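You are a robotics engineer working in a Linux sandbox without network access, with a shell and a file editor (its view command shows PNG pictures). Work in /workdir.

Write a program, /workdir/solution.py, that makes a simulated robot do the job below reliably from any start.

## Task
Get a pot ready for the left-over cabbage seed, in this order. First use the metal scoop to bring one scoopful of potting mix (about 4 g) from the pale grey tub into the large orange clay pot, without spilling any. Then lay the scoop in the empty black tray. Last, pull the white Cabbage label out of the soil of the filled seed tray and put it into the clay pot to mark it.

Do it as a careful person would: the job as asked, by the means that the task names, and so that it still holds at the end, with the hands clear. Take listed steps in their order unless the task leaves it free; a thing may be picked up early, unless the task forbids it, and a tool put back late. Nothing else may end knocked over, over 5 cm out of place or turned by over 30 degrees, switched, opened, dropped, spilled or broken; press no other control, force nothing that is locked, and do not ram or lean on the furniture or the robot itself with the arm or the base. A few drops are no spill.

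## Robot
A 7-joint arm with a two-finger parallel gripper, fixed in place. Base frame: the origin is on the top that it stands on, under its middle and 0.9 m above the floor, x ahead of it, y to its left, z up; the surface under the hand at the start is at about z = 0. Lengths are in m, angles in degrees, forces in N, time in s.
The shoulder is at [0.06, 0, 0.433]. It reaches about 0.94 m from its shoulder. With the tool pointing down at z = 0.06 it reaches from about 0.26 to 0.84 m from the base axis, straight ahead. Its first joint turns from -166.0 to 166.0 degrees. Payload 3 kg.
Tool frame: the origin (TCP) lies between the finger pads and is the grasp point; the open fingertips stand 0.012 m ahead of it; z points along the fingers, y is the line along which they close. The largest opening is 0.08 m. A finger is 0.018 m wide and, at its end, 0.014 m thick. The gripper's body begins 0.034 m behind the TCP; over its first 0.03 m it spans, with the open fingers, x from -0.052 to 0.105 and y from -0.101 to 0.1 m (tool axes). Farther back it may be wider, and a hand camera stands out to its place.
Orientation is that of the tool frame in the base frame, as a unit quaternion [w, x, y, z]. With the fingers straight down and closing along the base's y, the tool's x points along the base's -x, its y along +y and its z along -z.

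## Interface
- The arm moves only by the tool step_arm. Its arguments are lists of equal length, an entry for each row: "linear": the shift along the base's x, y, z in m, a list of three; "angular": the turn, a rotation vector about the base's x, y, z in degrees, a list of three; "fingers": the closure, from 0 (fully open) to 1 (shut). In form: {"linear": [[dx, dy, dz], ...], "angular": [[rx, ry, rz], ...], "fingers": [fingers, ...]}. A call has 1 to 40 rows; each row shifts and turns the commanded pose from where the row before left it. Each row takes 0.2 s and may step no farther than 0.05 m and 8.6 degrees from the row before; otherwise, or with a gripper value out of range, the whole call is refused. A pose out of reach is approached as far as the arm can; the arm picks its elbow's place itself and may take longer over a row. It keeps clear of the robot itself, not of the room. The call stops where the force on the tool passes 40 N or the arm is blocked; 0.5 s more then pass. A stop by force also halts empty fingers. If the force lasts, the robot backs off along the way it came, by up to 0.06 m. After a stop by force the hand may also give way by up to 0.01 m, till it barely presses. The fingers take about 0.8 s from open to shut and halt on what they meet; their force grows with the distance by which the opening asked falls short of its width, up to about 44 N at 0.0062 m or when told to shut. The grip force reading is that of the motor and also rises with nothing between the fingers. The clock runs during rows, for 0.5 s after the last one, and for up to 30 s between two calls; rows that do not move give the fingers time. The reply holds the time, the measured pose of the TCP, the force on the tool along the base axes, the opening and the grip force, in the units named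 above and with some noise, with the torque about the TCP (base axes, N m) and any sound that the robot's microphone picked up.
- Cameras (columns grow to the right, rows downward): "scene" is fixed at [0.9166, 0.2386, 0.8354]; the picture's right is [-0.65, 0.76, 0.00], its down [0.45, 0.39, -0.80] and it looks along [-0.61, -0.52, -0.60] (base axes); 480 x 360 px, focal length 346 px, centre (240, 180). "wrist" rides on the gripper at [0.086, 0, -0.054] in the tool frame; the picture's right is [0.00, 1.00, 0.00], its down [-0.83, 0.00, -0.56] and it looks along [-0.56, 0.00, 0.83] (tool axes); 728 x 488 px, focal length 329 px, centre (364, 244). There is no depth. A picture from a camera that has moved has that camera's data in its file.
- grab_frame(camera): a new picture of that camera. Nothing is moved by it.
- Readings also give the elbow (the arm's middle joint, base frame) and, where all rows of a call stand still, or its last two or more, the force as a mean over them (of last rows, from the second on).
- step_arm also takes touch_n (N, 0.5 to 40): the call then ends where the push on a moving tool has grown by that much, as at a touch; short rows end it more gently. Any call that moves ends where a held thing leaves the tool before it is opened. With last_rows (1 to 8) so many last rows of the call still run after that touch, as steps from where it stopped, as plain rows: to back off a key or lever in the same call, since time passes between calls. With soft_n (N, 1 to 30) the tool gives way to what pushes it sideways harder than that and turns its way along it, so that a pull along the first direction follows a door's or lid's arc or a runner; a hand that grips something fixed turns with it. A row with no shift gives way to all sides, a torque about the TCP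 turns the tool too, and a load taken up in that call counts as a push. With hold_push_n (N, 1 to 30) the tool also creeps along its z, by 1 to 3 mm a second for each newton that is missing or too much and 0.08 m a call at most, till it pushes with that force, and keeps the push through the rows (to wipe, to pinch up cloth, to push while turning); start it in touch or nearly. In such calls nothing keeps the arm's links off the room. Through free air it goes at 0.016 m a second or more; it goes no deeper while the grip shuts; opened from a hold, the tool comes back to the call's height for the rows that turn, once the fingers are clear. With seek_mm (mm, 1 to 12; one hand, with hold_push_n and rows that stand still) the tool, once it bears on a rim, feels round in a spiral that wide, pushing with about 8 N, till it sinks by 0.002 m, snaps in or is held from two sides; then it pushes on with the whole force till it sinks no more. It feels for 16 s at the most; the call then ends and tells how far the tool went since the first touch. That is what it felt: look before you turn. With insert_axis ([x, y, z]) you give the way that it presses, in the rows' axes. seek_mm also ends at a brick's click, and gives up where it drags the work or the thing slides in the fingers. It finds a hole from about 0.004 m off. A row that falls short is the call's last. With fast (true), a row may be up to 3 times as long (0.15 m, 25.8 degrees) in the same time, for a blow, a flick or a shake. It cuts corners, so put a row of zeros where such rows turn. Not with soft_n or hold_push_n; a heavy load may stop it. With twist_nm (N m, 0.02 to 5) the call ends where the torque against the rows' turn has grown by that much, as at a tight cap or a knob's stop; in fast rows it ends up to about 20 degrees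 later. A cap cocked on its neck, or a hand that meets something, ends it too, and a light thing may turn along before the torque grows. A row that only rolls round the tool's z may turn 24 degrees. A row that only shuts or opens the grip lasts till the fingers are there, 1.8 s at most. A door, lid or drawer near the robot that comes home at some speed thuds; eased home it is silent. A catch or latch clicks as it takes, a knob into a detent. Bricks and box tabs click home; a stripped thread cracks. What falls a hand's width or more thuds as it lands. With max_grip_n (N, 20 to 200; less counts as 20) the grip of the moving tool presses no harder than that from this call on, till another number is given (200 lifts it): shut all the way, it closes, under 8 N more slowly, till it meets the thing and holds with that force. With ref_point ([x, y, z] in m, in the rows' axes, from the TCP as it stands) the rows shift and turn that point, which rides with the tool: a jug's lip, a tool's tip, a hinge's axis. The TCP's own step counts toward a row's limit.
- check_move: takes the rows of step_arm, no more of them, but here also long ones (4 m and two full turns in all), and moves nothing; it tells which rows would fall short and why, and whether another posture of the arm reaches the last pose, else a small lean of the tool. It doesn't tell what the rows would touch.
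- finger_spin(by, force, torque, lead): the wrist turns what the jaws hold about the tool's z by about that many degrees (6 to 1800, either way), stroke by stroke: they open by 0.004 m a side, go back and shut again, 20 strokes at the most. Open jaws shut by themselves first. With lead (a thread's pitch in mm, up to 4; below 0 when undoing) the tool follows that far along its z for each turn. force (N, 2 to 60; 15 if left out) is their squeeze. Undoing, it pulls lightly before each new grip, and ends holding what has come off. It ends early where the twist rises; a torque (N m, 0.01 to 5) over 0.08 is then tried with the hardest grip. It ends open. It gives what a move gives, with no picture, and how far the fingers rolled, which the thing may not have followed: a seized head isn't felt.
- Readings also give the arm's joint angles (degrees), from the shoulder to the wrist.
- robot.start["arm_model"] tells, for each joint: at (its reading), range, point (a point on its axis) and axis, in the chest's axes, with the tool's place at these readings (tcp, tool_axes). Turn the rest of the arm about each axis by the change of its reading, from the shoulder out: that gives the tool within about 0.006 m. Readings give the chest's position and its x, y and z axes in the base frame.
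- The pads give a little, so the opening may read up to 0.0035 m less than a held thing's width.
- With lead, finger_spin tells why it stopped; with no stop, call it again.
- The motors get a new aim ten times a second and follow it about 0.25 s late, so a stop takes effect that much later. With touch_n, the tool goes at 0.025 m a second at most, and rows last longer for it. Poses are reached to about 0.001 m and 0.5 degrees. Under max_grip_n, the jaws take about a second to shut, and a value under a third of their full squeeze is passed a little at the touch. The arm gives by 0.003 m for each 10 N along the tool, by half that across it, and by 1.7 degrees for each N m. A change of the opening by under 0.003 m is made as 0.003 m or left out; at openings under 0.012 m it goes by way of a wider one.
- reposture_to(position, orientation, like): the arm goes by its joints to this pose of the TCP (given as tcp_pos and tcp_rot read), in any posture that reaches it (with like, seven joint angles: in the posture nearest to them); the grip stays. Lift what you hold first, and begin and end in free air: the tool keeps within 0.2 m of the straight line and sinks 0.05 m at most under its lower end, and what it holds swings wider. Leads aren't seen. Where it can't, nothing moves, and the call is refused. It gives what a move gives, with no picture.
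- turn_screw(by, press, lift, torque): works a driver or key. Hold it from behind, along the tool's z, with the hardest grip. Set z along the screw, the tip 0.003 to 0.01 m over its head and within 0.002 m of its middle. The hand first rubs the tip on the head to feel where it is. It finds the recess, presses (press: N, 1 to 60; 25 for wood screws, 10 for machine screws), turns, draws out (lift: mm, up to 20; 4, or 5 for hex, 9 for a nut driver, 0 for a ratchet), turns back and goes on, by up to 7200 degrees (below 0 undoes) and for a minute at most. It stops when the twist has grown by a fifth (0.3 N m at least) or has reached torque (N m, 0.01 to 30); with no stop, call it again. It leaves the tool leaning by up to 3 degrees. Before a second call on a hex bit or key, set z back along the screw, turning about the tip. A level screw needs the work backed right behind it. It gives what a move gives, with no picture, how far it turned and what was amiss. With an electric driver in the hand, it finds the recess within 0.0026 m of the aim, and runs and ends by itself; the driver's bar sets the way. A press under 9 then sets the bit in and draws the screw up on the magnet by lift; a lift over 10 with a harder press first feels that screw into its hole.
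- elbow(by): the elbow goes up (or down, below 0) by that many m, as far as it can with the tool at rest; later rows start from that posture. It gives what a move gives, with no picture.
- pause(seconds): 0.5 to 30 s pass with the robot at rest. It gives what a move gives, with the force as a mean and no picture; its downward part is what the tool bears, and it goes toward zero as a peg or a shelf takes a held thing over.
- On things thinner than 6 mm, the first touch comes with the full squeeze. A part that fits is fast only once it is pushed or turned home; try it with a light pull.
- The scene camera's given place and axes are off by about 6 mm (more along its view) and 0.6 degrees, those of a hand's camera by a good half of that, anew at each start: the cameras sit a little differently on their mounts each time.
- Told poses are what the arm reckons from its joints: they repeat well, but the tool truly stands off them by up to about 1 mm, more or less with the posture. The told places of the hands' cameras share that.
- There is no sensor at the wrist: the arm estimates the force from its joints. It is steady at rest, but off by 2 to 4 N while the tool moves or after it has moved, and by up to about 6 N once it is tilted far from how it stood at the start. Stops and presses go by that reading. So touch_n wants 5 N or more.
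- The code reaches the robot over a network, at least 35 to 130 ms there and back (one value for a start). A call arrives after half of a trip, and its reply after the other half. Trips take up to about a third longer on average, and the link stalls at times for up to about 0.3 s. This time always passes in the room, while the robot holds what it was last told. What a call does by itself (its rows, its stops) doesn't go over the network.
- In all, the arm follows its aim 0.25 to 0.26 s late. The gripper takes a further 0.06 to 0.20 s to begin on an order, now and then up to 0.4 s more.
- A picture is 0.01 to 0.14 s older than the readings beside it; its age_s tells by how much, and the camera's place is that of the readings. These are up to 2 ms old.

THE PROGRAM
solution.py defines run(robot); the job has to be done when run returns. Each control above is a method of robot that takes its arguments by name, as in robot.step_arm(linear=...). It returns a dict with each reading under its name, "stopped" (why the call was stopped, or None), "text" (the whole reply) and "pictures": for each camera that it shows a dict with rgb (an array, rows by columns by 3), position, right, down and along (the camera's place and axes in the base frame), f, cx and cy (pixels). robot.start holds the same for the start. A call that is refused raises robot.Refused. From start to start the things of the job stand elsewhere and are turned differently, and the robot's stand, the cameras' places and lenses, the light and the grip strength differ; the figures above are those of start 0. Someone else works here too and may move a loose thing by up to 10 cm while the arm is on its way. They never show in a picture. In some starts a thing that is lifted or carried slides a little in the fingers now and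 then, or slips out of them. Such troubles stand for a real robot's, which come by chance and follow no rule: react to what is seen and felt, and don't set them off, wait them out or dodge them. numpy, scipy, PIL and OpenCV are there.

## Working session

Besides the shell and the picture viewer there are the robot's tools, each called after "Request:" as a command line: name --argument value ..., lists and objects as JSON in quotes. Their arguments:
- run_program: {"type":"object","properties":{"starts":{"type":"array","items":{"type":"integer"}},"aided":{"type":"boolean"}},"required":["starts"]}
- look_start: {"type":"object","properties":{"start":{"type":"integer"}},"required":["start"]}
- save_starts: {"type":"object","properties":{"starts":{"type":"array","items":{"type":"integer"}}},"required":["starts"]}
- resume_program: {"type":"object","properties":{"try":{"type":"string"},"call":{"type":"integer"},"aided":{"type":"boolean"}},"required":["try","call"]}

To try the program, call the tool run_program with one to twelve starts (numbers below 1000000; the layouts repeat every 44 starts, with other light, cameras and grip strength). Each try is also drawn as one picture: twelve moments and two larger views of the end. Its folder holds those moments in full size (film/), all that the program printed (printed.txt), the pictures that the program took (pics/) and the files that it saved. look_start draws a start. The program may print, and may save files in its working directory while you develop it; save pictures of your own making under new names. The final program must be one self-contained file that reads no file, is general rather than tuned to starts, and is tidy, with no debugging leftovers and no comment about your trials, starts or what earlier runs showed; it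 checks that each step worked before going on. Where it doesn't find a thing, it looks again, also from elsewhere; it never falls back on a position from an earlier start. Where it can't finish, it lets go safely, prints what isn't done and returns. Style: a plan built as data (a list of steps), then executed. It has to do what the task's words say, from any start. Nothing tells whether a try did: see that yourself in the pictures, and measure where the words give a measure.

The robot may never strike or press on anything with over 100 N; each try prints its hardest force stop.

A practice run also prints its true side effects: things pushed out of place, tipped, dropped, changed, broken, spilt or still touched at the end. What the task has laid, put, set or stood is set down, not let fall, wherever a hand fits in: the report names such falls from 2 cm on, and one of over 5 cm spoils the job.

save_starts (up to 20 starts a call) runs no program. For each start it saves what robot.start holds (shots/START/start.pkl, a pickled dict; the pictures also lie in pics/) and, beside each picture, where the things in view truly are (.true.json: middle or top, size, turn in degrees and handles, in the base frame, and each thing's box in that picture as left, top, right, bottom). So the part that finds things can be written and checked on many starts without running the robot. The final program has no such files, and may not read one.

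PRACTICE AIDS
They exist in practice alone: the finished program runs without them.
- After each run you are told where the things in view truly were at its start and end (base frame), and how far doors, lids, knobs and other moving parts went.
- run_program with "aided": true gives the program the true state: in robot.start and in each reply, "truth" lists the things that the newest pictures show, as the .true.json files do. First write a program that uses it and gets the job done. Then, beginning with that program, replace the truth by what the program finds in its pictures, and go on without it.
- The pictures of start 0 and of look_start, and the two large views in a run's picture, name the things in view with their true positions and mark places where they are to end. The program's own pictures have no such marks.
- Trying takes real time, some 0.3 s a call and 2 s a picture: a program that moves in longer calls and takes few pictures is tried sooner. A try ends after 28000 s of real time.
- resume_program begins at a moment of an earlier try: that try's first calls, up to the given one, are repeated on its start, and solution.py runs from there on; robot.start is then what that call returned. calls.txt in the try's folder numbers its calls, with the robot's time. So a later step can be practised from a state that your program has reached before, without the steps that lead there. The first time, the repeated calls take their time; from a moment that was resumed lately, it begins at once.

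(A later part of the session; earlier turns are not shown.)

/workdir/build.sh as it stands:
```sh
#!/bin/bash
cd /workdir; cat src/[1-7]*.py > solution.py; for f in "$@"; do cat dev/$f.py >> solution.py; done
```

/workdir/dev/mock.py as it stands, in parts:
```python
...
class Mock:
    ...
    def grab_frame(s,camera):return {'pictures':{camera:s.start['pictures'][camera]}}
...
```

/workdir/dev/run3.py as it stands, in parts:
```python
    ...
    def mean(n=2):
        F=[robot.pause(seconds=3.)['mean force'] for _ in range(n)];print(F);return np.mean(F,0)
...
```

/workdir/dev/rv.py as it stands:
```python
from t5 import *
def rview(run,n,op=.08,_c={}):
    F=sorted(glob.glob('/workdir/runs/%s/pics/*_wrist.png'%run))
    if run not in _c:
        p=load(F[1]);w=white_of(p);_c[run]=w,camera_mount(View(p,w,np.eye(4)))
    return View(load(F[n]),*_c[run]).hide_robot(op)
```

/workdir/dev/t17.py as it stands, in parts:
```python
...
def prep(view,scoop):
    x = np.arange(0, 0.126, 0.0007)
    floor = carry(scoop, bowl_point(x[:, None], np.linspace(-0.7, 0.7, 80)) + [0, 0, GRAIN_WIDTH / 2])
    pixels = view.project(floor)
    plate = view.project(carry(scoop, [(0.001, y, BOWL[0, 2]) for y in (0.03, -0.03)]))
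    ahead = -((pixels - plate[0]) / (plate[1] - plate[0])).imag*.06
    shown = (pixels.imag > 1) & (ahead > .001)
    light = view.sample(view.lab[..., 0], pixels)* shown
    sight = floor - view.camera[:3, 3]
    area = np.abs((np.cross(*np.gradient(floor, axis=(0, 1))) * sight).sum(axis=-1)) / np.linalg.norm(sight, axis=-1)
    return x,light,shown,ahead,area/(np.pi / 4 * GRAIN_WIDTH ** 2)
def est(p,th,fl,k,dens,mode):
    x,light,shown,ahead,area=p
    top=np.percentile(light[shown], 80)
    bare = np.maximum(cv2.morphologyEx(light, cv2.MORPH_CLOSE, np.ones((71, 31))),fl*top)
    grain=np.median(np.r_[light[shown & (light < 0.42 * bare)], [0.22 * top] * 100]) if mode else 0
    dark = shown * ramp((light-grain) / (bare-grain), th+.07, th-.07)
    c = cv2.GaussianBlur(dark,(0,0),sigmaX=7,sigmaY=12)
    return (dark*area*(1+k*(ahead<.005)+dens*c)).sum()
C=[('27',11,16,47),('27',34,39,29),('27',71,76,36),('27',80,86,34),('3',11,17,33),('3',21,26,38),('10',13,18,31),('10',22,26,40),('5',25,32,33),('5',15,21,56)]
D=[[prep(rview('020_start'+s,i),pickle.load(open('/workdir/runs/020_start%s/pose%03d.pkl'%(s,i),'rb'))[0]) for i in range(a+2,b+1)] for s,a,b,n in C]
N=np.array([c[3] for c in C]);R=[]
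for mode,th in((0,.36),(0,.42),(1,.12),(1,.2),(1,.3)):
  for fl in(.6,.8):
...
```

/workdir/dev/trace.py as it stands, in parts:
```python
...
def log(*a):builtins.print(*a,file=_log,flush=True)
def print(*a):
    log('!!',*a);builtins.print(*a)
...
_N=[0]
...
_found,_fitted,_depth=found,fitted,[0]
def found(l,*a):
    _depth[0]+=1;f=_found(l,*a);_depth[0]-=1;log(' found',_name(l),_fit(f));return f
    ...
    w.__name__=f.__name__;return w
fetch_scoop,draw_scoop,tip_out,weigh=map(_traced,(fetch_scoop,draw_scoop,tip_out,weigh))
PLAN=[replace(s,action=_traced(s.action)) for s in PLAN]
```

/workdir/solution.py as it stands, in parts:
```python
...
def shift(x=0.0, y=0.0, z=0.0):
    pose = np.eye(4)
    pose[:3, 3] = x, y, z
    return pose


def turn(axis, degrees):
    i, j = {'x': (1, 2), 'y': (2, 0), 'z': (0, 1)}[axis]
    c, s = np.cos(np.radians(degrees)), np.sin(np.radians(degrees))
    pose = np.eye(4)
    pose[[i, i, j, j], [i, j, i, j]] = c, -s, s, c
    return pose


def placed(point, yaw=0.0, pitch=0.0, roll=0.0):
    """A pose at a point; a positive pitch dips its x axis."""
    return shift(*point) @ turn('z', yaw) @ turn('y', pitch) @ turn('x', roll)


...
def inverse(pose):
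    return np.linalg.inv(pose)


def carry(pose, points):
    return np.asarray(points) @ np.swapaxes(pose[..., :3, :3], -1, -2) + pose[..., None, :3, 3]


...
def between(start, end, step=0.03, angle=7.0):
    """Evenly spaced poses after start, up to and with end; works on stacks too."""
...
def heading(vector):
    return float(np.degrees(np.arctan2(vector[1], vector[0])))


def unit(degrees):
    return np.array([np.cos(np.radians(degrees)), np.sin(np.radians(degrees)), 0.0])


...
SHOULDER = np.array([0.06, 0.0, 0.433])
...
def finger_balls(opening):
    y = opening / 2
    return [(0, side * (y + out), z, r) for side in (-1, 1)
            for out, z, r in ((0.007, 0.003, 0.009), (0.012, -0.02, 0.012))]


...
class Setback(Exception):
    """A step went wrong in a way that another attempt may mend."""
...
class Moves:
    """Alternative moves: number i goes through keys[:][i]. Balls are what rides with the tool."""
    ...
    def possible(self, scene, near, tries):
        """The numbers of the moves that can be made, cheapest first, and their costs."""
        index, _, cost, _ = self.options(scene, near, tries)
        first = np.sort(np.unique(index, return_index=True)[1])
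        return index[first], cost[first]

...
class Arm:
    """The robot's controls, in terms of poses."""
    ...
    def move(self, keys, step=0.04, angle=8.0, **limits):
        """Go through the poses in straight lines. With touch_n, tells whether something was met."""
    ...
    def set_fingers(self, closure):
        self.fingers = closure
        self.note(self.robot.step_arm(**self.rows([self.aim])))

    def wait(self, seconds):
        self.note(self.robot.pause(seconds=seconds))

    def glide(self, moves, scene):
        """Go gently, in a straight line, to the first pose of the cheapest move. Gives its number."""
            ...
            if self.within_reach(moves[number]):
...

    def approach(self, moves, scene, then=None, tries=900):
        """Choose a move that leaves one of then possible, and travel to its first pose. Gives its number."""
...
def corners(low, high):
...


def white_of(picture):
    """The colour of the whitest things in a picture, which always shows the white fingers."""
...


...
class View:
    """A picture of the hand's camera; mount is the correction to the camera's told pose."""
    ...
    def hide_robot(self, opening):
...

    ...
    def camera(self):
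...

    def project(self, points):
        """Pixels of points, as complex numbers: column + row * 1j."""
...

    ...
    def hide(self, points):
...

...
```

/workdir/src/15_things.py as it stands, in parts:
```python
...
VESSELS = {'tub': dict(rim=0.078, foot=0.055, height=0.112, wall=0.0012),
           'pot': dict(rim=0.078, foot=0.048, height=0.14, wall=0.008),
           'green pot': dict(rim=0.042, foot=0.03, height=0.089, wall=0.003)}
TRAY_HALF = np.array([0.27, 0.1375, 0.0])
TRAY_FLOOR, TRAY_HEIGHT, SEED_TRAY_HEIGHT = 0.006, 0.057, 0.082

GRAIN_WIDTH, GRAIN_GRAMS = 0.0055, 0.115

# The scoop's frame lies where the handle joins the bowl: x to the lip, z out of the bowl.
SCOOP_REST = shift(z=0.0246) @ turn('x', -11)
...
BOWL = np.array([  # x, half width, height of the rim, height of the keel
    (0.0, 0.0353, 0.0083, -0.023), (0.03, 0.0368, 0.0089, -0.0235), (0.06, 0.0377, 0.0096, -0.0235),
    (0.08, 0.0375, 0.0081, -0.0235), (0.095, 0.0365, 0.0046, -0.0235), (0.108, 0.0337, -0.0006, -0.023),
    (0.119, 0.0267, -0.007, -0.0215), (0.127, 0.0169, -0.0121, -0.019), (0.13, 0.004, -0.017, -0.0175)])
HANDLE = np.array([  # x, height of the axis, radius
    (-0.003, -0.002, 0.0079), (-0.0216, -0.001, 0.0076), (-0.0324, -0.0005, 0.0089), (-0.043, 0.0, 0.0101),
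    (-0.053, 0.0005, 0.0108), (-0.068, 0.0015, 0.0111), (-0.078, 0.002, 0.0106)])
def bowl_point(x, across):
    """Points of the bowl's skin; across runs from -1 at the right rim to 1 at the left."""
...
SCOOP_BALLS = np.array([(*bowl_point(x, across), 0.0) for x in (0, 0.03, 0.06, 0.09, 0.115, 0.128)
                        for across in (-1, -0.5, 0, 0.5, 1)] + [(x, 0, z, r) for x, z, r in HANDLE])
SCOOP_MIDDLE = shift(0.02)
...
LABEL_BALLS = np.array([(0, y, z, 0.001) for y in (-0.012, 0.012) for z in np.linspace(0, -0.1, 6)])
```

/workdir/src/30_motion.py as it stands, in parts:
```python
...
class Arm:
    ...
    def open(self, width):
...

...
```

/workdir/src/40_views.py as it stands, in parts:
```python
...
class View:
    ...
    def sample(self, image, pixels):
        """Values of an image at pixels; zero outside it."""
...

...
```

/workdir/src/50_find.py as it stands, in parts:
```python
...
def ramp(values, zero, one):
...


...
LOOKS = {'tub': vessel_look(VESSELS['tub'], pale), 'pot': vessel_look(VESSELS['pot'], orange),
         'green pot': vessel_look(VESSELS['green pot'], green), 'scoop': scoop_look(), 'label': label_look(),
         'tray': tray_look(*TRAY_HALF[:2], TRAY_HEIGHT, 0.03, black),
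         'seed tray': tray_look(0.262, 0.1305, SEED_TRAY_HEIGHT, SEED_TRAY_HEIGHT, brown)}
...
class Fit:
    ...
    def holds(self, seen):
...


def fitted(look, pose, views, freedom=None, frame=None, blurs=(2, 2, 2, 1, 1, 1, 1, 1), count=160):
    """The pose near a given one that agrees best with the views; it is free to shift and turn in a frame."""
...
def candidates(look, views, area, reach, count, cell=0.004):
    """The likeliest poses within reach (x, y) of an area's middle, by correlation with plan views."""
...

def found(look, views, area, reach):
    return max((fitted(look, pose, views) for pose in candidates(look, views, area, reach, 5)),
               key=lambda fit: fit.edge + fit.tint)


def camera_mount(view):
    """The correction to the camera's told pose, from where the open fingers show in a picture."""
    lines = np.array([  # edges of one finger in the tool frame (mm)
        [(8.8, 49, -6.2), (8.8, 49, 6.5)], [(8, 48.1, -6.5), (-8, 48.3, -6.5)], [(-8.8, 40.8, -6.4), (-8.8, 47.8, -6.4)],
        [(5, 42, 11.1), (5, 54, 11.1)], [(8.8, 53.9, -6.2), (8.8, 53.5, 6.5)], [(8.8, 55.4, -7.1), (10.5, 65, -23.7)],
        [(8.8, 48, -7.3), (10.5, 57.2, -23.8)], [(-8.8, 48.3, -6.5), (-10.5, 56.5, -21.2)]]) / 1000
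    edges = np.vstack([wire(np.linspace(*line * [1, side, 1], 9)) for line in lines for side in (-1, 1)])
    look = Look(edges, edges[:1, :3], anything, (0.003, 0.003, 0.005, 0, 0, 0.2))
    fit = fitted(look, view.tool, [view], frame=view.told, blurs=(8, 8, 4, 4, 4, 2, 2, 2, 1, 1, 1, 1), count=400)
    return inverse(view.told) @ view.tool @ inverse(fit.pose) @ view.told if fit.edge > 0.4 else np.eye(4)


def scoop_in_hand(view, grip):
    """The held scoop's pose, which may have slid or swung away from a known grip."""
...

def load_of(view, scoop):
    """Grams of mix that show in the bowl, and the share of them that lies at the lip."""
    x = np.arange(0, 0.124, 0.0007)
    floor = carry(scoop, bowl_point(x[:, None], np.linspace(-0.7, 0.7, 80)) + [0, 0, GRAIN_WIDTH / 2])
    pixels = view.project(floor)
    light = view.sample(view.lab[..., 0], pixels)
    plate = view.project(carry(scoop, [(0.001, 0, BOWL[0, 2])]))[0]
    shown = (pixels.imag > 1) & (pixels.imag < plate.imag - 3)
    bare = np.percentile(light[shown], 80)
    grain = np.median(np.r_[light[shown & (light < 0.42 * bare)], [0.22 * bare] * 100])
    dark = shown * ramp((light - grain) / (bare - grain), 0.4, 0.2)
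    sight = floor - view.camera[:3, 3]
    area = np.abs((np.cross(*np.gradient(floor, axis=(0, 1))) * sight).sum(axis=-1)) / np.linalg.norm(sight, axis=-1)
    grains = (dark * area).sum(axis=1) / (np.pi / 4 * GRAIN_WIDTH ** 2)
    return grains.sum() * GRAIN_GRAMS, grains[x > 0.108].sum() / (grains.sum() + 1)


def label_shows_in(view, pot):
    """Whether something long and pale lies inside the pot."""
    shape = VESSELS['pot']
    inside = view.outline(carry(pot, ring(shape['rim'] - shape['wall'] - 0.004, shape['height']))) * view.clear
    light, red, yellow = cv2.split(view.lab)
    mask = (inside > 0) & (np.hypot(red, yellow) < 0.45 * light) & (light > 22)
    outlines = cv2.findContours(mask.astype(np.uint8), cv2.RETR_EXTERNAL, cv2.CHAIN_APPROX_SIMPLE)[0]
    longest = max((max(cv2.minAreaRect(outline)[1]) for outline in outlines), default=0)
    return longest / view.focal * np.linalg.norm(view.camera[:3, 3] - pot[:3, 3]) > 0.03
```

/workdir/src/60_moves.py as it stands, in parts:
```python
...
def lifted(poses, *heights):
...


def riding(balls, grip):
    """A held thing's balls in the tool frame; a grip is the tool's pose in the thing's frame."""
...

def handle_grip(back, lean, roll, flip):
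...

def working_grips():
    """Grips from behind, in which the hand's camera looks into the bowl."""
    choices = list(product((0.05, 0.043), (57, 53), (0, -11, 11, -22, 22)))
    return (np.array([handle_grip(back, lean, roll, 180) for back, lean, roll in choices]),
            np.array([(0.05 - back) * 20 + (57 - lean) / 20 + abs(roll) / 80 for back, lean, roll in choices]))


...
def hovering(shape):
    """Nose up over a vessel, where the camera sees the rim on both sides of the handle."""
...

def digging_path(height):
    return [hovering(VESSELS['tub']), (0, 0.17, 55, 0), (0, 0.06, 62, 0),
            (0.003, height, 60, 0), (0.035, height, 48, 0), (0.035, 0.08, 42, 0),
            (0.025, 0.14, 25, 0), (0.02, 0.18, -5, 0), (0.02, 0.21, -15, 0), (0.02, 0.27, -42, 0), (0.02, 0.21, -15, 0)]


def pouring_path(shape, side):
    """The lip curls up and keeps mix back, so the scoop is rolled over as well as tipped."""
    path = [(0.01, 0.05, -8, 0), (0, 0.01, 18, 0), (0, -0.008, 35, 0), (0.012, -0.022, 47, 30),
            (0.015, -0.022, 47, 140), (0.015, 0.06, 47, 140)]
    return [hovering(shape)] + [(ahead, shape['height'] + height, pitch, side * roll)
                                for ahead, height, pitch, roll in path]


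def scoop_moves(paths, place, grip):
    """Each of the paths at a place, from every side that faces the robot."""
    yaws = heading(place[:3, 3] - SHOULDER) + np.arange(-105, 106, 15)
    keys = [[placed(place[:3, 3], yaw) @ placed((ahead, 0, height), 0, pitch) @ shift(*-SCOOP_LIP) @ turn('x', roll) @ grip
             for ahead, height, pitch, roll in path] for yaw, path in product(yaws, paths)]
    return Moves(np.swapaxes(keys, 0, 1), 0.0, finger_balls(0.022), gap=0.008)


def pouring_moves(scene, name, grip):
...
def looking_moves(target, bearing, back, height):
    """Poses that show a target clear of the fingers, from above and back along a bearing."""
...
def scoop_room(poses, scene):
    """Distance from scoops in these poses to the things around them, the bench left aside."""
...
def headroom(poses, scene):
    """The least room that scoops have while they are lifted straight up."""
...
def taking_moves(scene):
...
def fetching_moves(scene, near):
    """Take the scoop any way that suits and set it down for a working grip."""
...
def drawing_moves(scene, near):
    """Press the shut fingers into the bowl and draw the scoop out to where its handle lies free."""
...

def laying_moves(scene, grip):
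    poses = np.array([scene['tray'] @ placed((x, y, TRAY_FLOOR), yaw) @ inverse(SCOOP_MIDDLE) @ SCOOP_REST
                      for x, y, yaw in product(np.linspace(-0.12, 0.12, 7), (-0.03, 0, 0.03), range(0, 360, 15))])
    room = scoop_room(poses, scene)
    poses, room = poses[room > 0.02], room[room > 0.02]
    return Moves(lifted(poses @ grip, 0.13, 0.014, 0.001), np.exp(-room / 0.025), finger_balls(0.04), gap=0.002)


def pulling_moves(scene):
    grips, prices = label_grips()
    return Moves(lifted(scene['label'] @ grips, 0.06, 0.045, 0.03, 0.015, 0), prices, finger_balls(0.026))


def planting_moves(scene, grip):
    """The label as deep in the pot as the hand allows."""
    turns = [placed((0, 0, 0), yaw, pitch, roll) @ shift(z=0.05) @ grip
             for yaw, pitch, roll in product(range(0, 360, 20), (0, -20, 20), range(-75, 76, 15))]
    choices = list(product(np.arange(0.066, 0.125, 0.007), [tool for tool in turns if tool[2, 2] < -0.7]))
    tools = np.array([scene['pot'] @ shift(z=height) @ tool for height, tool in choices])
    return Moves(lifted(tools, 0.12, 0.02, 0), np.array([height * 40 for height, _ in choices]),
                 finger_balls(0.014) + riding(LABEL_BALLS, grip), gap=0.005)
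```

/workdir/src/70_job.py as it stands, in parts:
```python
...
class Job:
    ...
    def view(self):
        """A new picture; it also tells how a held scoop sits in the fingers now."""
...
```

View /tmp/m.png

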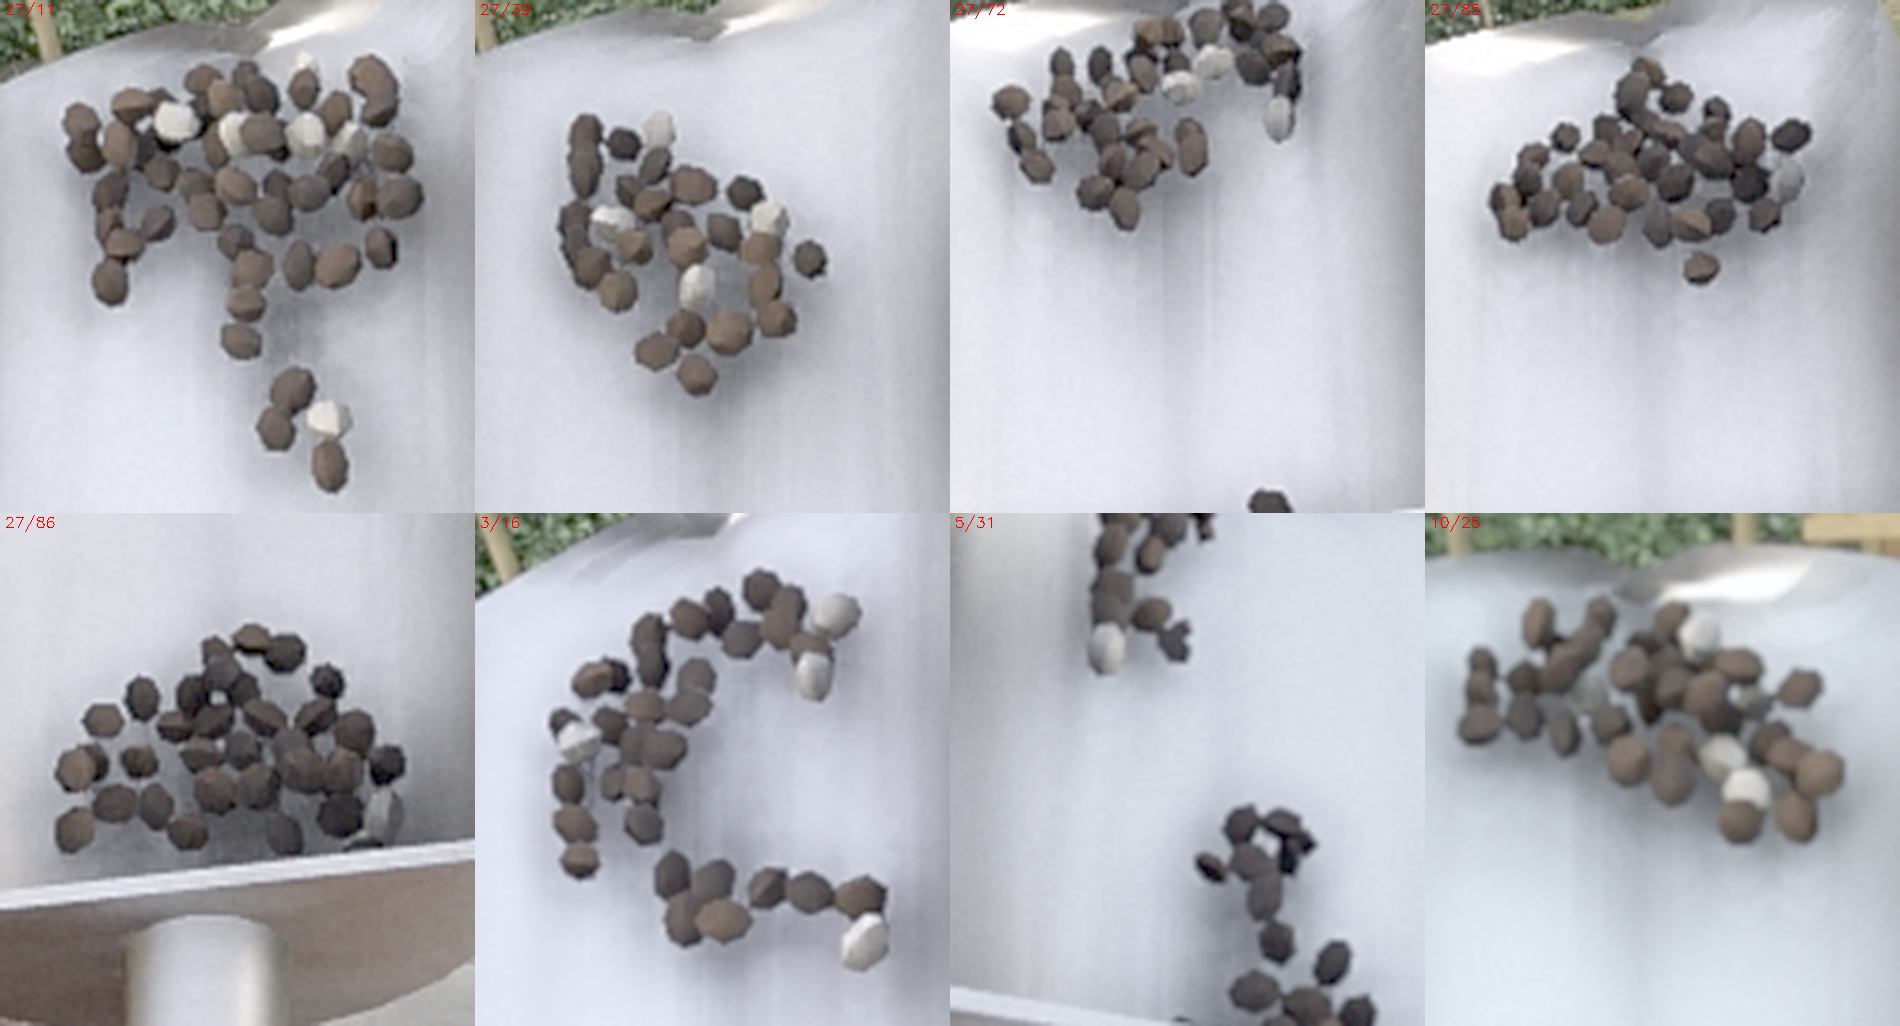

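```bash
cd /workdir/dev && python - <<'E'
s=open('t17.py').read()
s=s.replace("light = view.sample(view.lab[..., 0], pixels)* shown","light = view.sample(view.lab, pixels)* shown[...,None]")
a=s.index('def est');b=s.index('C=[')
s=s[:a]+'''def est(p,th,fl,k,dens,w):
    x,lab,shown,ahead,area=p
    L=lab[...,0];ref=np.median(lab[shown&(L>np.percentile(L[shown],50))],axis=0)
    warm=(lab[...,1]+lab[...,2])-(ref[1]+ref[2])*(L+16)/(ref[0]+16)
    light=(L-w*np.clip(warm,0,20))*shown
    top=np.percentile(light[shown], 80)
    bare = np.maximum(cv2.morphologyEx(light, cv2.MORPH_CLOSE, np.ones((71, 31))),fl*top)
    grain=np.median(np.r_[light[shown & (light < 0.42 * bare)], [0.18 * top] * 100])
    dark = shown * ramp((light-grain) / (bare-grain), th+.07, th-.07)
    c = cv2.GaussianBlur(dark,(0,0),sigmaX=7,sigmaY=12)
    return (dark*area*(1+k*(ahead<.005)+dens*c)).sum()
'''+s[b:]
s=s.replace("16,47)","16,50)").replace("39,29)","39,30)").replace("17,33)","17,36)").replace(",('5',15,21,56)",",('5',15,21,50)")
s=s[:s.index('for mode,th')]+'''
for w in(0,.7,1.5):
 for th in(.12,.2,.3):
  for k in(0,1):
   for dens in(0,.7):
    E=[sorted(est(p,th,.7,k,dens,w) for p in d) for d in D]
    for top in(1,2,3):
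        e=np.array([np.mean(x[-top:]) for x in E]);r=np.log(e/N);R.append((r.std(),w,th,k,dens,top,np.exp(r.mean()),(e/np.exp(r.mean())).round()))
R.sort(key=lambda r:r[0])
for r in R[:5]+[r for r in R if r[1]==0][:4]+[r for r in R if r[1]==0 and r[3]==0 and r[4]==0][:3]:print('%.3f'%r[0],*r[1:6],'%.2f'%r[6],r[7])
print(N)
'''
open('t18.py','w').write(s)
E
python t18.py
```

```text
0.092 1.5 0.2 0 0 3 0.70 [53. 31. 38. 41. 34. 36. 32. 37. 28. 47.]
0.092 0.7 0.2 0 0 3 0.73 [54. 32. 38. 40. 33. 36. 32. 39. 29. 45.]
0.092 1.5 0.3 0 0 3 0.79 [53. 32. 38. 40. 33. 36. 33. 39. 28. 46.]
0.094 1.5 0.12 0 0 3 0.63 [53. 32. 39. 41. 34. 37. 32. 37. 28. 46.]
0.094 1.5 0.3 1 0 3 0.82 [52. 31. 38. 42. 33. 37. 32. 39. 28. 47.]
0.101 0 0.2 1 0 3 0.77 [53. 32. 38. 41. 33. 37. 32. 40. 28. 45.]
0.101 0 0.2 0 0 3 0.75 [55. 33. 38. 40. 32. 36. 33. 40. 28. 44.]
0.103 0 0.12 1 0 3 0.66 [53. 31. 39. 42. 33. 38. 32. 38. 28. 45.]
0.103 0 0.12 0 0 3 0.63 [54. 32. 38. 41. 32. 37. 33. 38. 28. 45.]
0.101 0 0.2 0 0 3 0.75 [55. 33. 38. 40. 32. 36. 33. 40. 28. 44.]
0.103 0 0.12 0 0 3 0.63 [54. 32. 38. 41. 32. 37. 33. 38. 28. 45.]
0.108 0 0.3 0 0 3 0.86 [55. 33. 38. 39. 32. 35. 34. 42. 28. 43.]
[50 30 36 34 36 38 31 40 33 50]
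```

```bash
cd /workdir && python - <<'E'
def sub(p,a,b,n=1):
    s=open(p).read();assert s.count(a)>=1,(p,a);open(p,'w').write(s.replace(a,b))
def cutout(p,a,b,new):
    s=open(p).read();i=s.index(a);j=s.index(b,i) if b else len(s);open(p,'w').write(s[:i]+new+s[j:])
sub('src/15_things.py',"GRAIN_WIDTH, GRAIN_GRAMS = 0.0055, 0.115\n","GRAIN_WIDTH = 0.0055\nMIX_PER_AREA = 6450.0  # grams of spread mix to a square metre of what its dark grains hide\n")
p='src/50_find.py'
cutout(p,'def found(','def camera_mount','''def found(look, views, area, reach, known=None):
    """The best fit in an area. A pose known from before is kept unless another is clearly better."""
    fits = [(fitted(look, pose, views), 0.0) for pose in candidates(look, views, area, reach, 5)]
    if known is not None:
        fits.append((fitted(look, known, views), 0.2))
    return max(fits, key=lambda entry: entry[0].edge + entry[0].tint + entry[1])[0]


''')
cutout(p,'def load_of','def label_shows_in','''def load_of(view, scoop):
    """Grams of mix that show in the bowl, and the share of them that lies at the lip."""
    x = np.arange(0, 0.126, 0.0007)
    floor = carry(scoop, bowl_point(x[:, None], np.linspace(-0.7, 0.7, 80)) + [0, 0, GRAIN_WIDTH / 2])
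    pixels = view.project(floor)
    left, right = view.project(carry(scoop, [(0.001, y, BOWL[0, 2]) for y in (0.03, -0.03)]))
    shown = (pixels.imag > 1) & (((pixels - left) / (right - left)).imag < -0.017)
    light = view.sample(view.lab[..., 0], pixels) * shown
    bright = np.percentile(light[shown], 80)
    bare = np.maximum(cv2.morphologyEx(light, cv2.MORPH_CLOSE, np.ones((71, 31))), 0.7 * bright)
    grain = np.median(np.r_[light[shown & (light < 0.42 * bare)], [0.18 * bright] * 100])
    dark = shown * ramp((light - grain) / (bare - grain), 0.27, 0.13)
    sight = floor - view.camera[:3, 3]
    sight /= np.linalg.norm(sight, axis=-1, keepdims=True)
    area = np.abs((np.cross(*np.gradient(floor, axis=(0, 1))) * sight).sum(axis=-1))
    grams = (dark * area).sum(axis=1) * MIX_PER_AREA
    return grams.sum(), grams[x > 0.108].sum() / (grams.sum() + 0.1)


''')
p='src/60_moves.py'
cutout(p,'def digging_path','def scoop_moves','''def digging_path(height):
    """In along the bowl's own length, so as not to shove the tub; then up, and far back to spread the mix."""
    return [hovering(VESSELS['tub']), (0, 0.16, 45, 0), (-0.005, 0.122, 52, 0),
            (-0.005, height + 0.038, 52, 0), (0.025, height, 52, 0), (0.027, 0.05, 44, 0), (0.027, 0.08, 34, 0),
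            (0.025, 0.14, 20, 0), (0.02, 0.18, -5, 0), (0.02, 0.21, -15, 0), (0.02, 0.28, -30, 0), (0.02, 0.28, -48, 0)]


def pouring_path(shape, side):
    """The lip curls up and keeps mix back, so the scoop is rolled over as well as tipped."""
    path = [(0.01, 0.05, -8, 0), (0, 0.01, 18, 0), (0, -0.008, 35, 0), (0.012, -0.022, 47, 30),
            (0.015, -0.022, 47, 140), (0.015, 0.06, 47, 140)]
    return [hovering(shape)] + [(ahead, shape['height'] + height, pitch, side * roll)
                                for ahead, height, pitch, roll in path]


''')
cutout(p,'def laying_moves','def pulling_moves','''def laying_moves(scene, grip):
    """A scoop that has sagged in the fingers meets the floor with its lip and swings back as it is lowered."""
    poses = np.array([scene['tray'] @ placed((x, y, TRAY_FLOOR), yaw) @ inverse(SCOOP_MIDDLE) @ SCOOP_REST
                      for x, y, yaw in product(np.linspace(-0.12, 0.12, 7), (-0.03, 0, 0.03), range(0, 360, 15))])
    room = scoop_room(poses, scene)
    poses, room = poses[room > 0.02], room[room > 0.02]
    tools = poses @ grip @ turn('y', max(0.0, 32 - dip_of(grip)))
    return Moves(lifted(tools, 0.15, 0.07, 0.014, 0.001), np.exp(-room / 0.025), finger_balls(0.04), gap=0.002)


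''')
sub(p,'def working_grips():','''def dip_of(grip):
    """The angle by which the fingers point down across the scoop's length."""
    return np.degrees(np.arctan2(np.hypot(*grip[1:3, 2]), grip[0, 2]))


def working_grips():''')
sub(p,"lifted(tools, 0.12, 0.02, 0), np.array([height * 40","lifted(tools, 0.12, 0.07, 0.02, 0), np.array([height * 40")
E
cat > src/70_job.py <<'E'
# ---------------------------------------------------------------- what the robot knows of the job

FOUND, READY, SCOOP_HELD, FILLED = 'things found', 'scoop within reach', 'scoop in hand', 'scoop filled'
POURED, LAID, LABEL_HELD = 'mix in the pot', 'scoop in the tray', 'label in hand'
MARKED, CLEAR = 'label in the pot', 'hand clear'
SCOOPFUL = 4.1
SURVEY = [(0, 0.55), (30, 0.62), (0, 0.27), (-30, 0.62), (50, 0.27), (-50, 0.27), (75, 0.55), (-75, 0.55),
          (115, 0.45), (-115, 0.45)]  # bearing from the tub and distance of the spots to look at


class Job:
    """The arm, the places of the things, and what is done so far."""

    def __init__(self, robot):
        self.robot, self.arm = robot, Arm(robot)
        picture = self.picture()
        self.white = white_of(picture)
        self.mount = camera_mount(View(picture, self.white, np.eye(4)))
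        self.scene, self.facts = {}, set()
        self.holding, self.grip, self.taken_at, self.loaded = None, np.eye(4), None, False
        self.lip_height, self.digs = 0.024, 0

    def picture(self):
        return self.robot.grab_frame(camera='wrist')['pictures']['wrist']

    def view(self):
        """A new picture; it also tells how a held scoop sits in the fingers now."""
        self.arm.wait(0.5)
        view = View(self.picture(), self.white, self.mount).hide_robot(self.arm.opening)
        if SCOOP_HELD in self.facts:
            fit = scoop_in_hand(view, self.grip)
            if fit.edge > 0.45:
                self.hold('scoop', inverse(fit.pose) @ view.tool)
            scoop = view.tool @ inverse(self.grip)
            view.hide(carry(scoop, SCOOP_BALLS[:-len(HANDLE), :3]))
            view.hide(carry(scoop, corners((-0.085, -0.011, -0.011), (0, 0.011, 0.011))))
        return view

    def load(self):
        view = self.view()
        return load_of(view, view.tool @ inverse(self.grip))

    def hold(self, name, grip):
        self.holding, self.grip = name, grip
        self.arm.held = riding(SCOOP_BALLS if name == 'scoop' else LABEL_BALLS, grip)

    def release(self, opening):
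        """Open the fingers and note where that leaves what they held."""
        if self.holding:
            self.scene[self.holding] = self.arm.pose @ inverse(self.grip)
        self.holding, self.loaded = None, False
        self.facts -= {READY, SCOOP_HELD, FILLED, LABEL_HELD}
        self.arm.open(opening)

    def travel(self, moves, then=None):
        """Go to the start of the best of some moves; a loaded scoop stays level on the way."""
        if self.loaded:
            return self.arm.glide(moves, self.scene)
        return self.arm.approach(moves, self.scene, then)

    def look_at(self, target, swing, back, height):
        """A view of a point from the robot's side or swung round it, as a list; empty if it can't be had."""
        bearing = heading(target - SHOULDER) + swing
        if SCOOP_HELD in self.facts:
            beside = shift(*target[:2]) @ shift(*unit(bearing + 90) * 0.14)
            moves = scoop_moves([[(0, max(0.28, height - 0.15), -10, 0)]], beside, self.grip)
        else:
            moves = looking_moves(target, bearing, back, height)
        try:
            self.travel(moves)
        except Unreachable:
            return []
        return [self.view()]

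    def locate(self, name, views, area, reach, seen=0.6, known=None):
        fit = found(LOOKS[name], views, area, reach, known) if views else None
        if fit and fit.holds(seen):
            self.scene[name] = fit.pose
            return True
        return False

    def find(self, name):
        """Look for a thing around its last place, from one side after another."""
        last = self.scene[name][:3, 3] * [1, 1, 0]
        known = None if name == 'scoop' else self.scene[name]
        near = np.hypot(*(last - SHOULDER)[:2]) < 0.4
        height = 0.55 if 'tray' in name else 0.33
        views = []
        for swing, reach in ((0, 0.14), (80, 0.2), (-80, 0.3), (180, 0.4)):
            views += self.look_at(last, swing + 180 * near, 0.1, min(0.62, height + reach - 0.14))
            if self.locate(name, views, shift(*last), (reach, reach), known=known):
                return views
        del self.scene[name]
        self.facts.discard(FOUND)
        raise Setback(f'the {name} is not to be seen')

    def lined_up(self, name, moves, then=None, freedom=None):
        """Go to the start of the best of some moves at a thing, and fit that move to what is seen from there."""
        return self.checked(name, moves[self.travel(moves, then)], freedom)

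    def checked(self, name, keys, freedom=None):
        """Look whether a thing is still in its place, and fit a move at it to what is seen."""
        place, grip = self.scene[name], self.grip
        fit = fitted(LOOKS[name], place, [self.view()], freedom)
        if fit.holds(0.2):
            self.scene[name] = fit.pose
        elif fit.seen > 0.2:
            if name != 'label':
                self.rise()
                self.find(name)
            raise Setback(f'the {name} was not where it had been')
        adapted = self.scene[name] @ inverse(place) @ np.array(keys) @ inverse(grip) @ self.grip
        if np.linalg.norm((adapted - keys)[:, :3, 3], axis=1).max() > 0.02:
            raise Setback(f'the way to the {name} has changed')
        return list(adapted)

    def reach_down(self, keys):
        if self.arm.move(keys, 0.01, touch_n=12):
            raise Setback('something was in the way of the hand')

    def pinch(self, name, least, most):
        """Shut the fingers on a thing and check by their opening that they have it."""
        self.arm.set_fingers(1.0)
        if not least < self.arm.opening < most:
            self.arm.open(min(0.08, self.arm.opening + 0.025))
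            raise Setback(f'the fingers missed the {name}')
        self.taken_at = self.arm.aim
        self.hold(name, inverse(self.scene[name]) @ self.arm.aim)

    def set_down(self, keys, opening):
        """Lower a held thing through two poses, to the second of them slowly and by touch, and let go."""
        self.reach_down(keys[:1])
        self.arm.move(keys[1:], 0.002, touch_n=7)
        self.release(opening)

    def rise(self):
        if self.arm.aim[2, 3] < 0.3:
            self.arm.move(lifted(self.arm.aim, 0.12), 0.02)


# ---------------------------------------------------------------- the steps

def survey(job):
    """Look over the bench until all the things are found."""
    wanted = {'tub', 'pot', 'tray', 'seed tray'} | (set() if job.facts & {SCOOP_HELD, LAID} else {'scoop'})
    views, facing = [job.view()], heading(job.arm.pose[:3, 3] - SHOULDER)
    for count, (bearing, distance) in enumerate(SURVEY):
        if 'tub' in job.scene:
            facing = heading(job.scene['tub'][:3, 3] - SHOULDER)
        spot = SHOULDER * [1, 1, 0] + unit(facing + bearing) * distance
        views += job.look_at(spot, 0, 0.07, 0.65) if distance > 0.4 else job.look_at(spot, 180, 0.13, 0.5)
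        for name in sorted((wanted | {'green pot'} if count >= 3 else {'tub'}) - set(job.scene)):
            job.locate(name, views, shift(0.25), (0.8, 1.0), seen=0.8)
        if wanted <= set(job.scene):
            return
    raise Setback('not found: ' + ', '.join(sorted(wanted - set(job.scene))))


def bring_scoop_into_reach(job):
    """Move the scoop, where it lies awkwardly, until its handle can be taken from behind."""
    for moves_left in range(4, -1, -1):
        job.find('scoop')
        costs = taking_moves(job.scene).possible(job.scene, job.arm.joints, 900)[1]
        if headroom(job.scene['scoop'], job.scene) > 0.008 and (costs < 1).any():
            return
        if not moves_left:
            raise Setback('the scoop did not come into reach')
        try:
            fetch_scoop(job)
        except Unreachable:
            draw_scoop(job)


def grasp_scoop(job, moves, thinnest):
    """Shut the fingers on the handle at the third pose of a move; gives the move's poses."""
    keys = job.lined_up('scoop', moves)
    job.arm.open(0.044)
    job.reach_down(keys[1:2])
    keys = job.checked('scoop', keys)
    job.reach_down(keys[2:3])
    job.pinch('scoop', thinnest, 0.026)
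    return keys


def fetch_scoop(job):
    keys = grasp_scoop(job, fetching_moves(job.scene, job.arm.joints), 0.011)
    job.arm.move(keys[3:5], 0.025, 6)
    job.set_down(keys[5:7], 0.044)
    job.arm.move(keys[7:], 0.02)


def draw_scoop(job):
    keys = job.lined_up('scoop', drawing_moves(job.scene, job.arm.joints))
    job.arm.open(0)
    job.reach_down(keys[1:2])
    job.arm.move(lifted(keys[2], -0.006), 0.002, touch_n=6)
    press = shift(z=job.arm.pose[2, 3] - keys[2][2, 3] - 0.0005)
    job.arm.move([press @ keys[2], press @ keys[3]], 0.008)
    job.scene['scoop'] = keys[3] @ inverse(keys[2]) @ job.scene['scoop']
    job.arm.move(keys[4:], 0.02)
    job.arm.open(0.044)


def take_scoop(job):
    job.facts.discard(READY)
    keys = grasp_scoop(job, taking_moves(job.scene), 0.016)
    job.arm.move(keys[:1], 0.02)


def fill_scoop(job):
    """Dig until the bowl holds about a scoopful; what is too much or too little goes back."""
    while job.digs < 20:
        if job.loaded:
            tip_out(job, 'tub')
        job.view()
        if not (22 < dip_of(job.grip) < 45 and -0.066 < job.grip[0, 3] < -0.035):
            put_back(job)
            raise Setback('the scoop had shifted in the fingers')
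        grams = weigh(job, dig(job))
        if abs(grams - SCOOPFUL) < 0.45 + 0.05 * job.digs:
            return
        job.lip_height = np.clip(job.lip_height + np.clip((grams - SCOOPFUL) * 0.0008, -0.003, 0.003), 0.014, 0.045)
    raise Setback('no dig brought up a scoopful')


def dig(job):
    """Take up mix and hold it nose up over the tub; gives the last three poses of the way."""
    moves = scoop_moves([digging_path(job.lip_height)], job.scene['tub'], job.grip)
    keys = job.lined_up('tub', moves, then=pouring_moves(job.scene, 'pot', job.grip))
    job.arm.move(keys[1:3], 0.03)
    keys = job.checked('tub', keys)
    job.arm.move(keys[2:4], 0.015)
    job.loaded, job.digs = True, job.digs + 1
    job.arm.move(keys[4:7], 0.006, 2)
    job.arm.move(keys[7:11], 0.015, 4)
    return keys[9:]


def weigh(job, keys):
    """Rock the bowl back, farther each time, until the mix has spread out; judge it by the area that it covers."""
    level, rest, back = keys
    loads = []
    for pose in between(rest, back, 1, 1.51)[4:]:
        job.arm.move([pose, pose, rest], 0.03)
        grams, at_lip = job.load()
        loads.append(grams)
        if at_lip < 0.08 or not 0.3 < grams / SCOOPFUL < 1.7:
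            break
    job.arm.move([level], 0.02, 4)
    return np.mean(sorted(loads)[-3:])


def tip_out(job, name):
    """Empty the scoop into a vessel, with its lip below the rim."""
    keys = job.lined_up(name, pouring_moves(job.scene, name, job.grip))
    job.arm.move(keys[1:3], 0.012, 4)
    keys = job.checked(name, keys)
    job.arm.move(keys[3:5], 0.008, 3)
    job.arm.move(keys[5:6], 0.008, 6)
    job.arm.wait(0.5)
    job.arm.move([keys[6], keys[1]], 0.03)
    if job.load()[0] > 0.25:
        raise Setback('mix is left in the scoop')
    job.loaded = False


def pour_into_pot(job):
    tip_out(job, 'pot')


def lay_scoop(job):
    keys = job.lined_up('tray', laying_moves(job.scene, job.grip))
    job.reach_down(keys[1:2])
    keys = job.checked('tray', keys)
    job.set_down(keys[2:], 0.04)
    job.arm.move(keys[:1], 0.02)
    if not job.locate('scoop', [job.view()], shift(*job.scene['scoop'][:2, 3], TRAY_FLOOR), (0.05, 0.05)):
        job.find('scoop')
    outline = carry(inverse(job.scene['tray']) @ job.scene['scoop'], SCOOP_BALLS[:, :3])
    if (np.abs(outline[:, :2]) > TRAY_HALF[:2]).any():
        raise Setback('the scoop does not lie in the tray')


def find_label(job):
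    views = job.find('seed tray')
    tray = job.scene['seed tray']
    ends = carry(tray, [(x, 0, SEED_TRAY_HEIGHT) for x in (-0.17, 0.17)])
    ends = sorted(ends, key=lambda end: -np.linalg.norm(end - SHOULDER))
    for end, swing in product(ends, (-25, 25, 70)):
        views += job.look_at(end, swing, 0.2, 0.3)
        if job.locate('label', views, tray, TRAY_HALF[:2] + 0.01, seen=1.2):
            middle = job.scene['label'][:3, 3] - [0, 0, 0.025]
            close = [view for swing in (0, -45, 45) for view in job.look_at(middle, swing, 0.17, 0.17)]
            if job.locate('label', close, shift(*middle[:2]), (0.03, 0.03), seen=1.5):
                job.scene['label'] = fitted(LOOKS['label'], job.scene['label'], close,
                                            (0.002, 0.002, 0.003, 2, 2, 5), count=400).pose
                return
    raise Setback('the label is not to be seen')


def pull_label(job):
    find_label(job)
    keys = job.lined_up('label', pulling_moves(job.scene), freedom=(0.002, 0, 0, 0, 0, 0))
    job.arm.open(0.026)
    job.reach_down(keys[1:])
    job.pinch('label', 0.0003, 0.004)
    job.arm.move(keys[:1], 0.008)
    job.arm.move(lifted(keys[0], 0.02))


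def put_label_in_pot(job):
    keys = job.lined_up('pot', planting_moves(job.scene, job.grip))
    job.reach_down(keys[1:2])
    keys = job.checked('pot', keys)
    job.set_down(keys[2:], 0.014)
    job.arm.move(keys[:1], 0.02)
    job.arm.open(0.08)
    if label_shows_in(job.view(), job.scene['pot']):
        return
    for swing in (0, 90, -90):
        views = job.look_at(job.scene['pot'][:3, 3], swing, 0.1, 0.36)
        if any(label_shows_in(view, job.scene['pot']) for view in views):
            return
    raise Setback('the label does not show in the pot')


def move_clear(job):
    job.rise()


def put_back(job):
    """Set the held thing down where it was taken."""
    keys = lifted(job.taken_at, 0.13, 0.014, 0.001)
    job.travel(Moves(np.array(keys)[:, None], gap=0.001))
    job.set_down(keys[1:], job.arm.opening + 0.022)
    job.arm.move(keys[:1], 0.02)


def let_go(job):
    """Give up with an empty hand."""
    with suppress(Setback):
        if job.loaded:
            tip_out(job, 'tub')
    with suppress(Setback):
        if job.arm.held:
            put_back(job)
    if job.arm.held:
        job.arm.move(lifted(job.arm.aim, -job.arm.aim[2, 3]), 0.002, touch_n=7)
        job.release(job.arm.opening + 0.022)
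    job.rise()


# ---------------------------------------------------------------- the plan

@dataclass(frozen=True)
class Step:
    action: object
    result: str
    needless_after: tuple = ()
    attempts: int = 6


PLAN = [
    Step(survey, FOUND, (MARKED,), attempts=4),
    Step(bring_scoop_into_reach, READY, (SCOOP_HELD, LAID), attempts=12),
    Step(take_scoop, SCOOP_HELD, (LAID,), attempts=12),
    Step(fill_scoop, FILLED, (POURED,), attempts=12),
    Step(pour_into_pot, POURED),
    Step(lay_scoop, LAID),
    Step(pull_label, LABEL_HELD, (MARKED,)),
    Step(put_label_in_pot, MARKED),
    Step(move_clear, CLEAR),
]


def open_steps(job):
    return [step for step in PLAN if not job.facts & {step.result, *step.needless_after}]


def run(robot):
    job, tried = Job(robot), Counter()
    while steps := open_steps(job):
        step = steps[0]
        if tried[step] == step.attempts:
            with suppress(Setback, robot.Refused):
                let_go(job)
            print('Not done:', ', '.join(step.result for step in steps))
            return
        tried[step] += 1
        try:
            step.action(job)
            job.facts.add(step.result)
        except (Setback, robot.Refused) as trouble:
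            print(f'{step.action.__name__}: {trouble}')
            with suppress(Setback, robot.Refused):
                if job.holding and not job.arm.held:
                    job.release(0.044)
                job.rise()
    print('Done.')


E
python - <<'E'
import sys;sys.path.insert(0,'/workdir/dev')
s=open('/workdir/dev/trace.py').read()
s=s.replace("def found(l,*a):","def found(l,*a):").replace("fetch_scoop,draw_scoop,tip_out,weigh=map(_traced,(fetch_scoop,draw_scoop,tip_out,weigh))","""fetch_scoop,draw_scoop,tip_out,dig,put_back=map(_traced,(fetch_scoop,draw_scoop,tip_out,dig,put_back))
_weigh=weigh
def weigh(job,k):
    r=_weigh(job,k);log(' WEIGHT %.2f'%r,'lip %.4f'%job.lip_height,'pic',_N[0]);builtins.print('(w %.1f h %.0f)'%(r,job.lip_height*1e3),end=' ');return r""")
open('/workdir/dev/trace.py','w').write(s)
E
./build.sh trace; python - <<'E'
import numpy as np
g={};exec(open('/workdir/solution.py').read().split('# ---- dev tracing')[0],g);globals().update(g)
G=handle_grip(.05,57,11,180);print(dip_of(G),dip_of(G@turn('y',5)))
E
```

```text
33.00000000000001 28.00000000000001
```

```bash
cd /workdir && sed -i "s/turn('y', max(0.0, 32 - dip_of(grip)))/turn('y', min(0.0, dip_of(grip) - 32))/" src/60_moves.py && ./build.sh trace
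```

```text
(no output)
```

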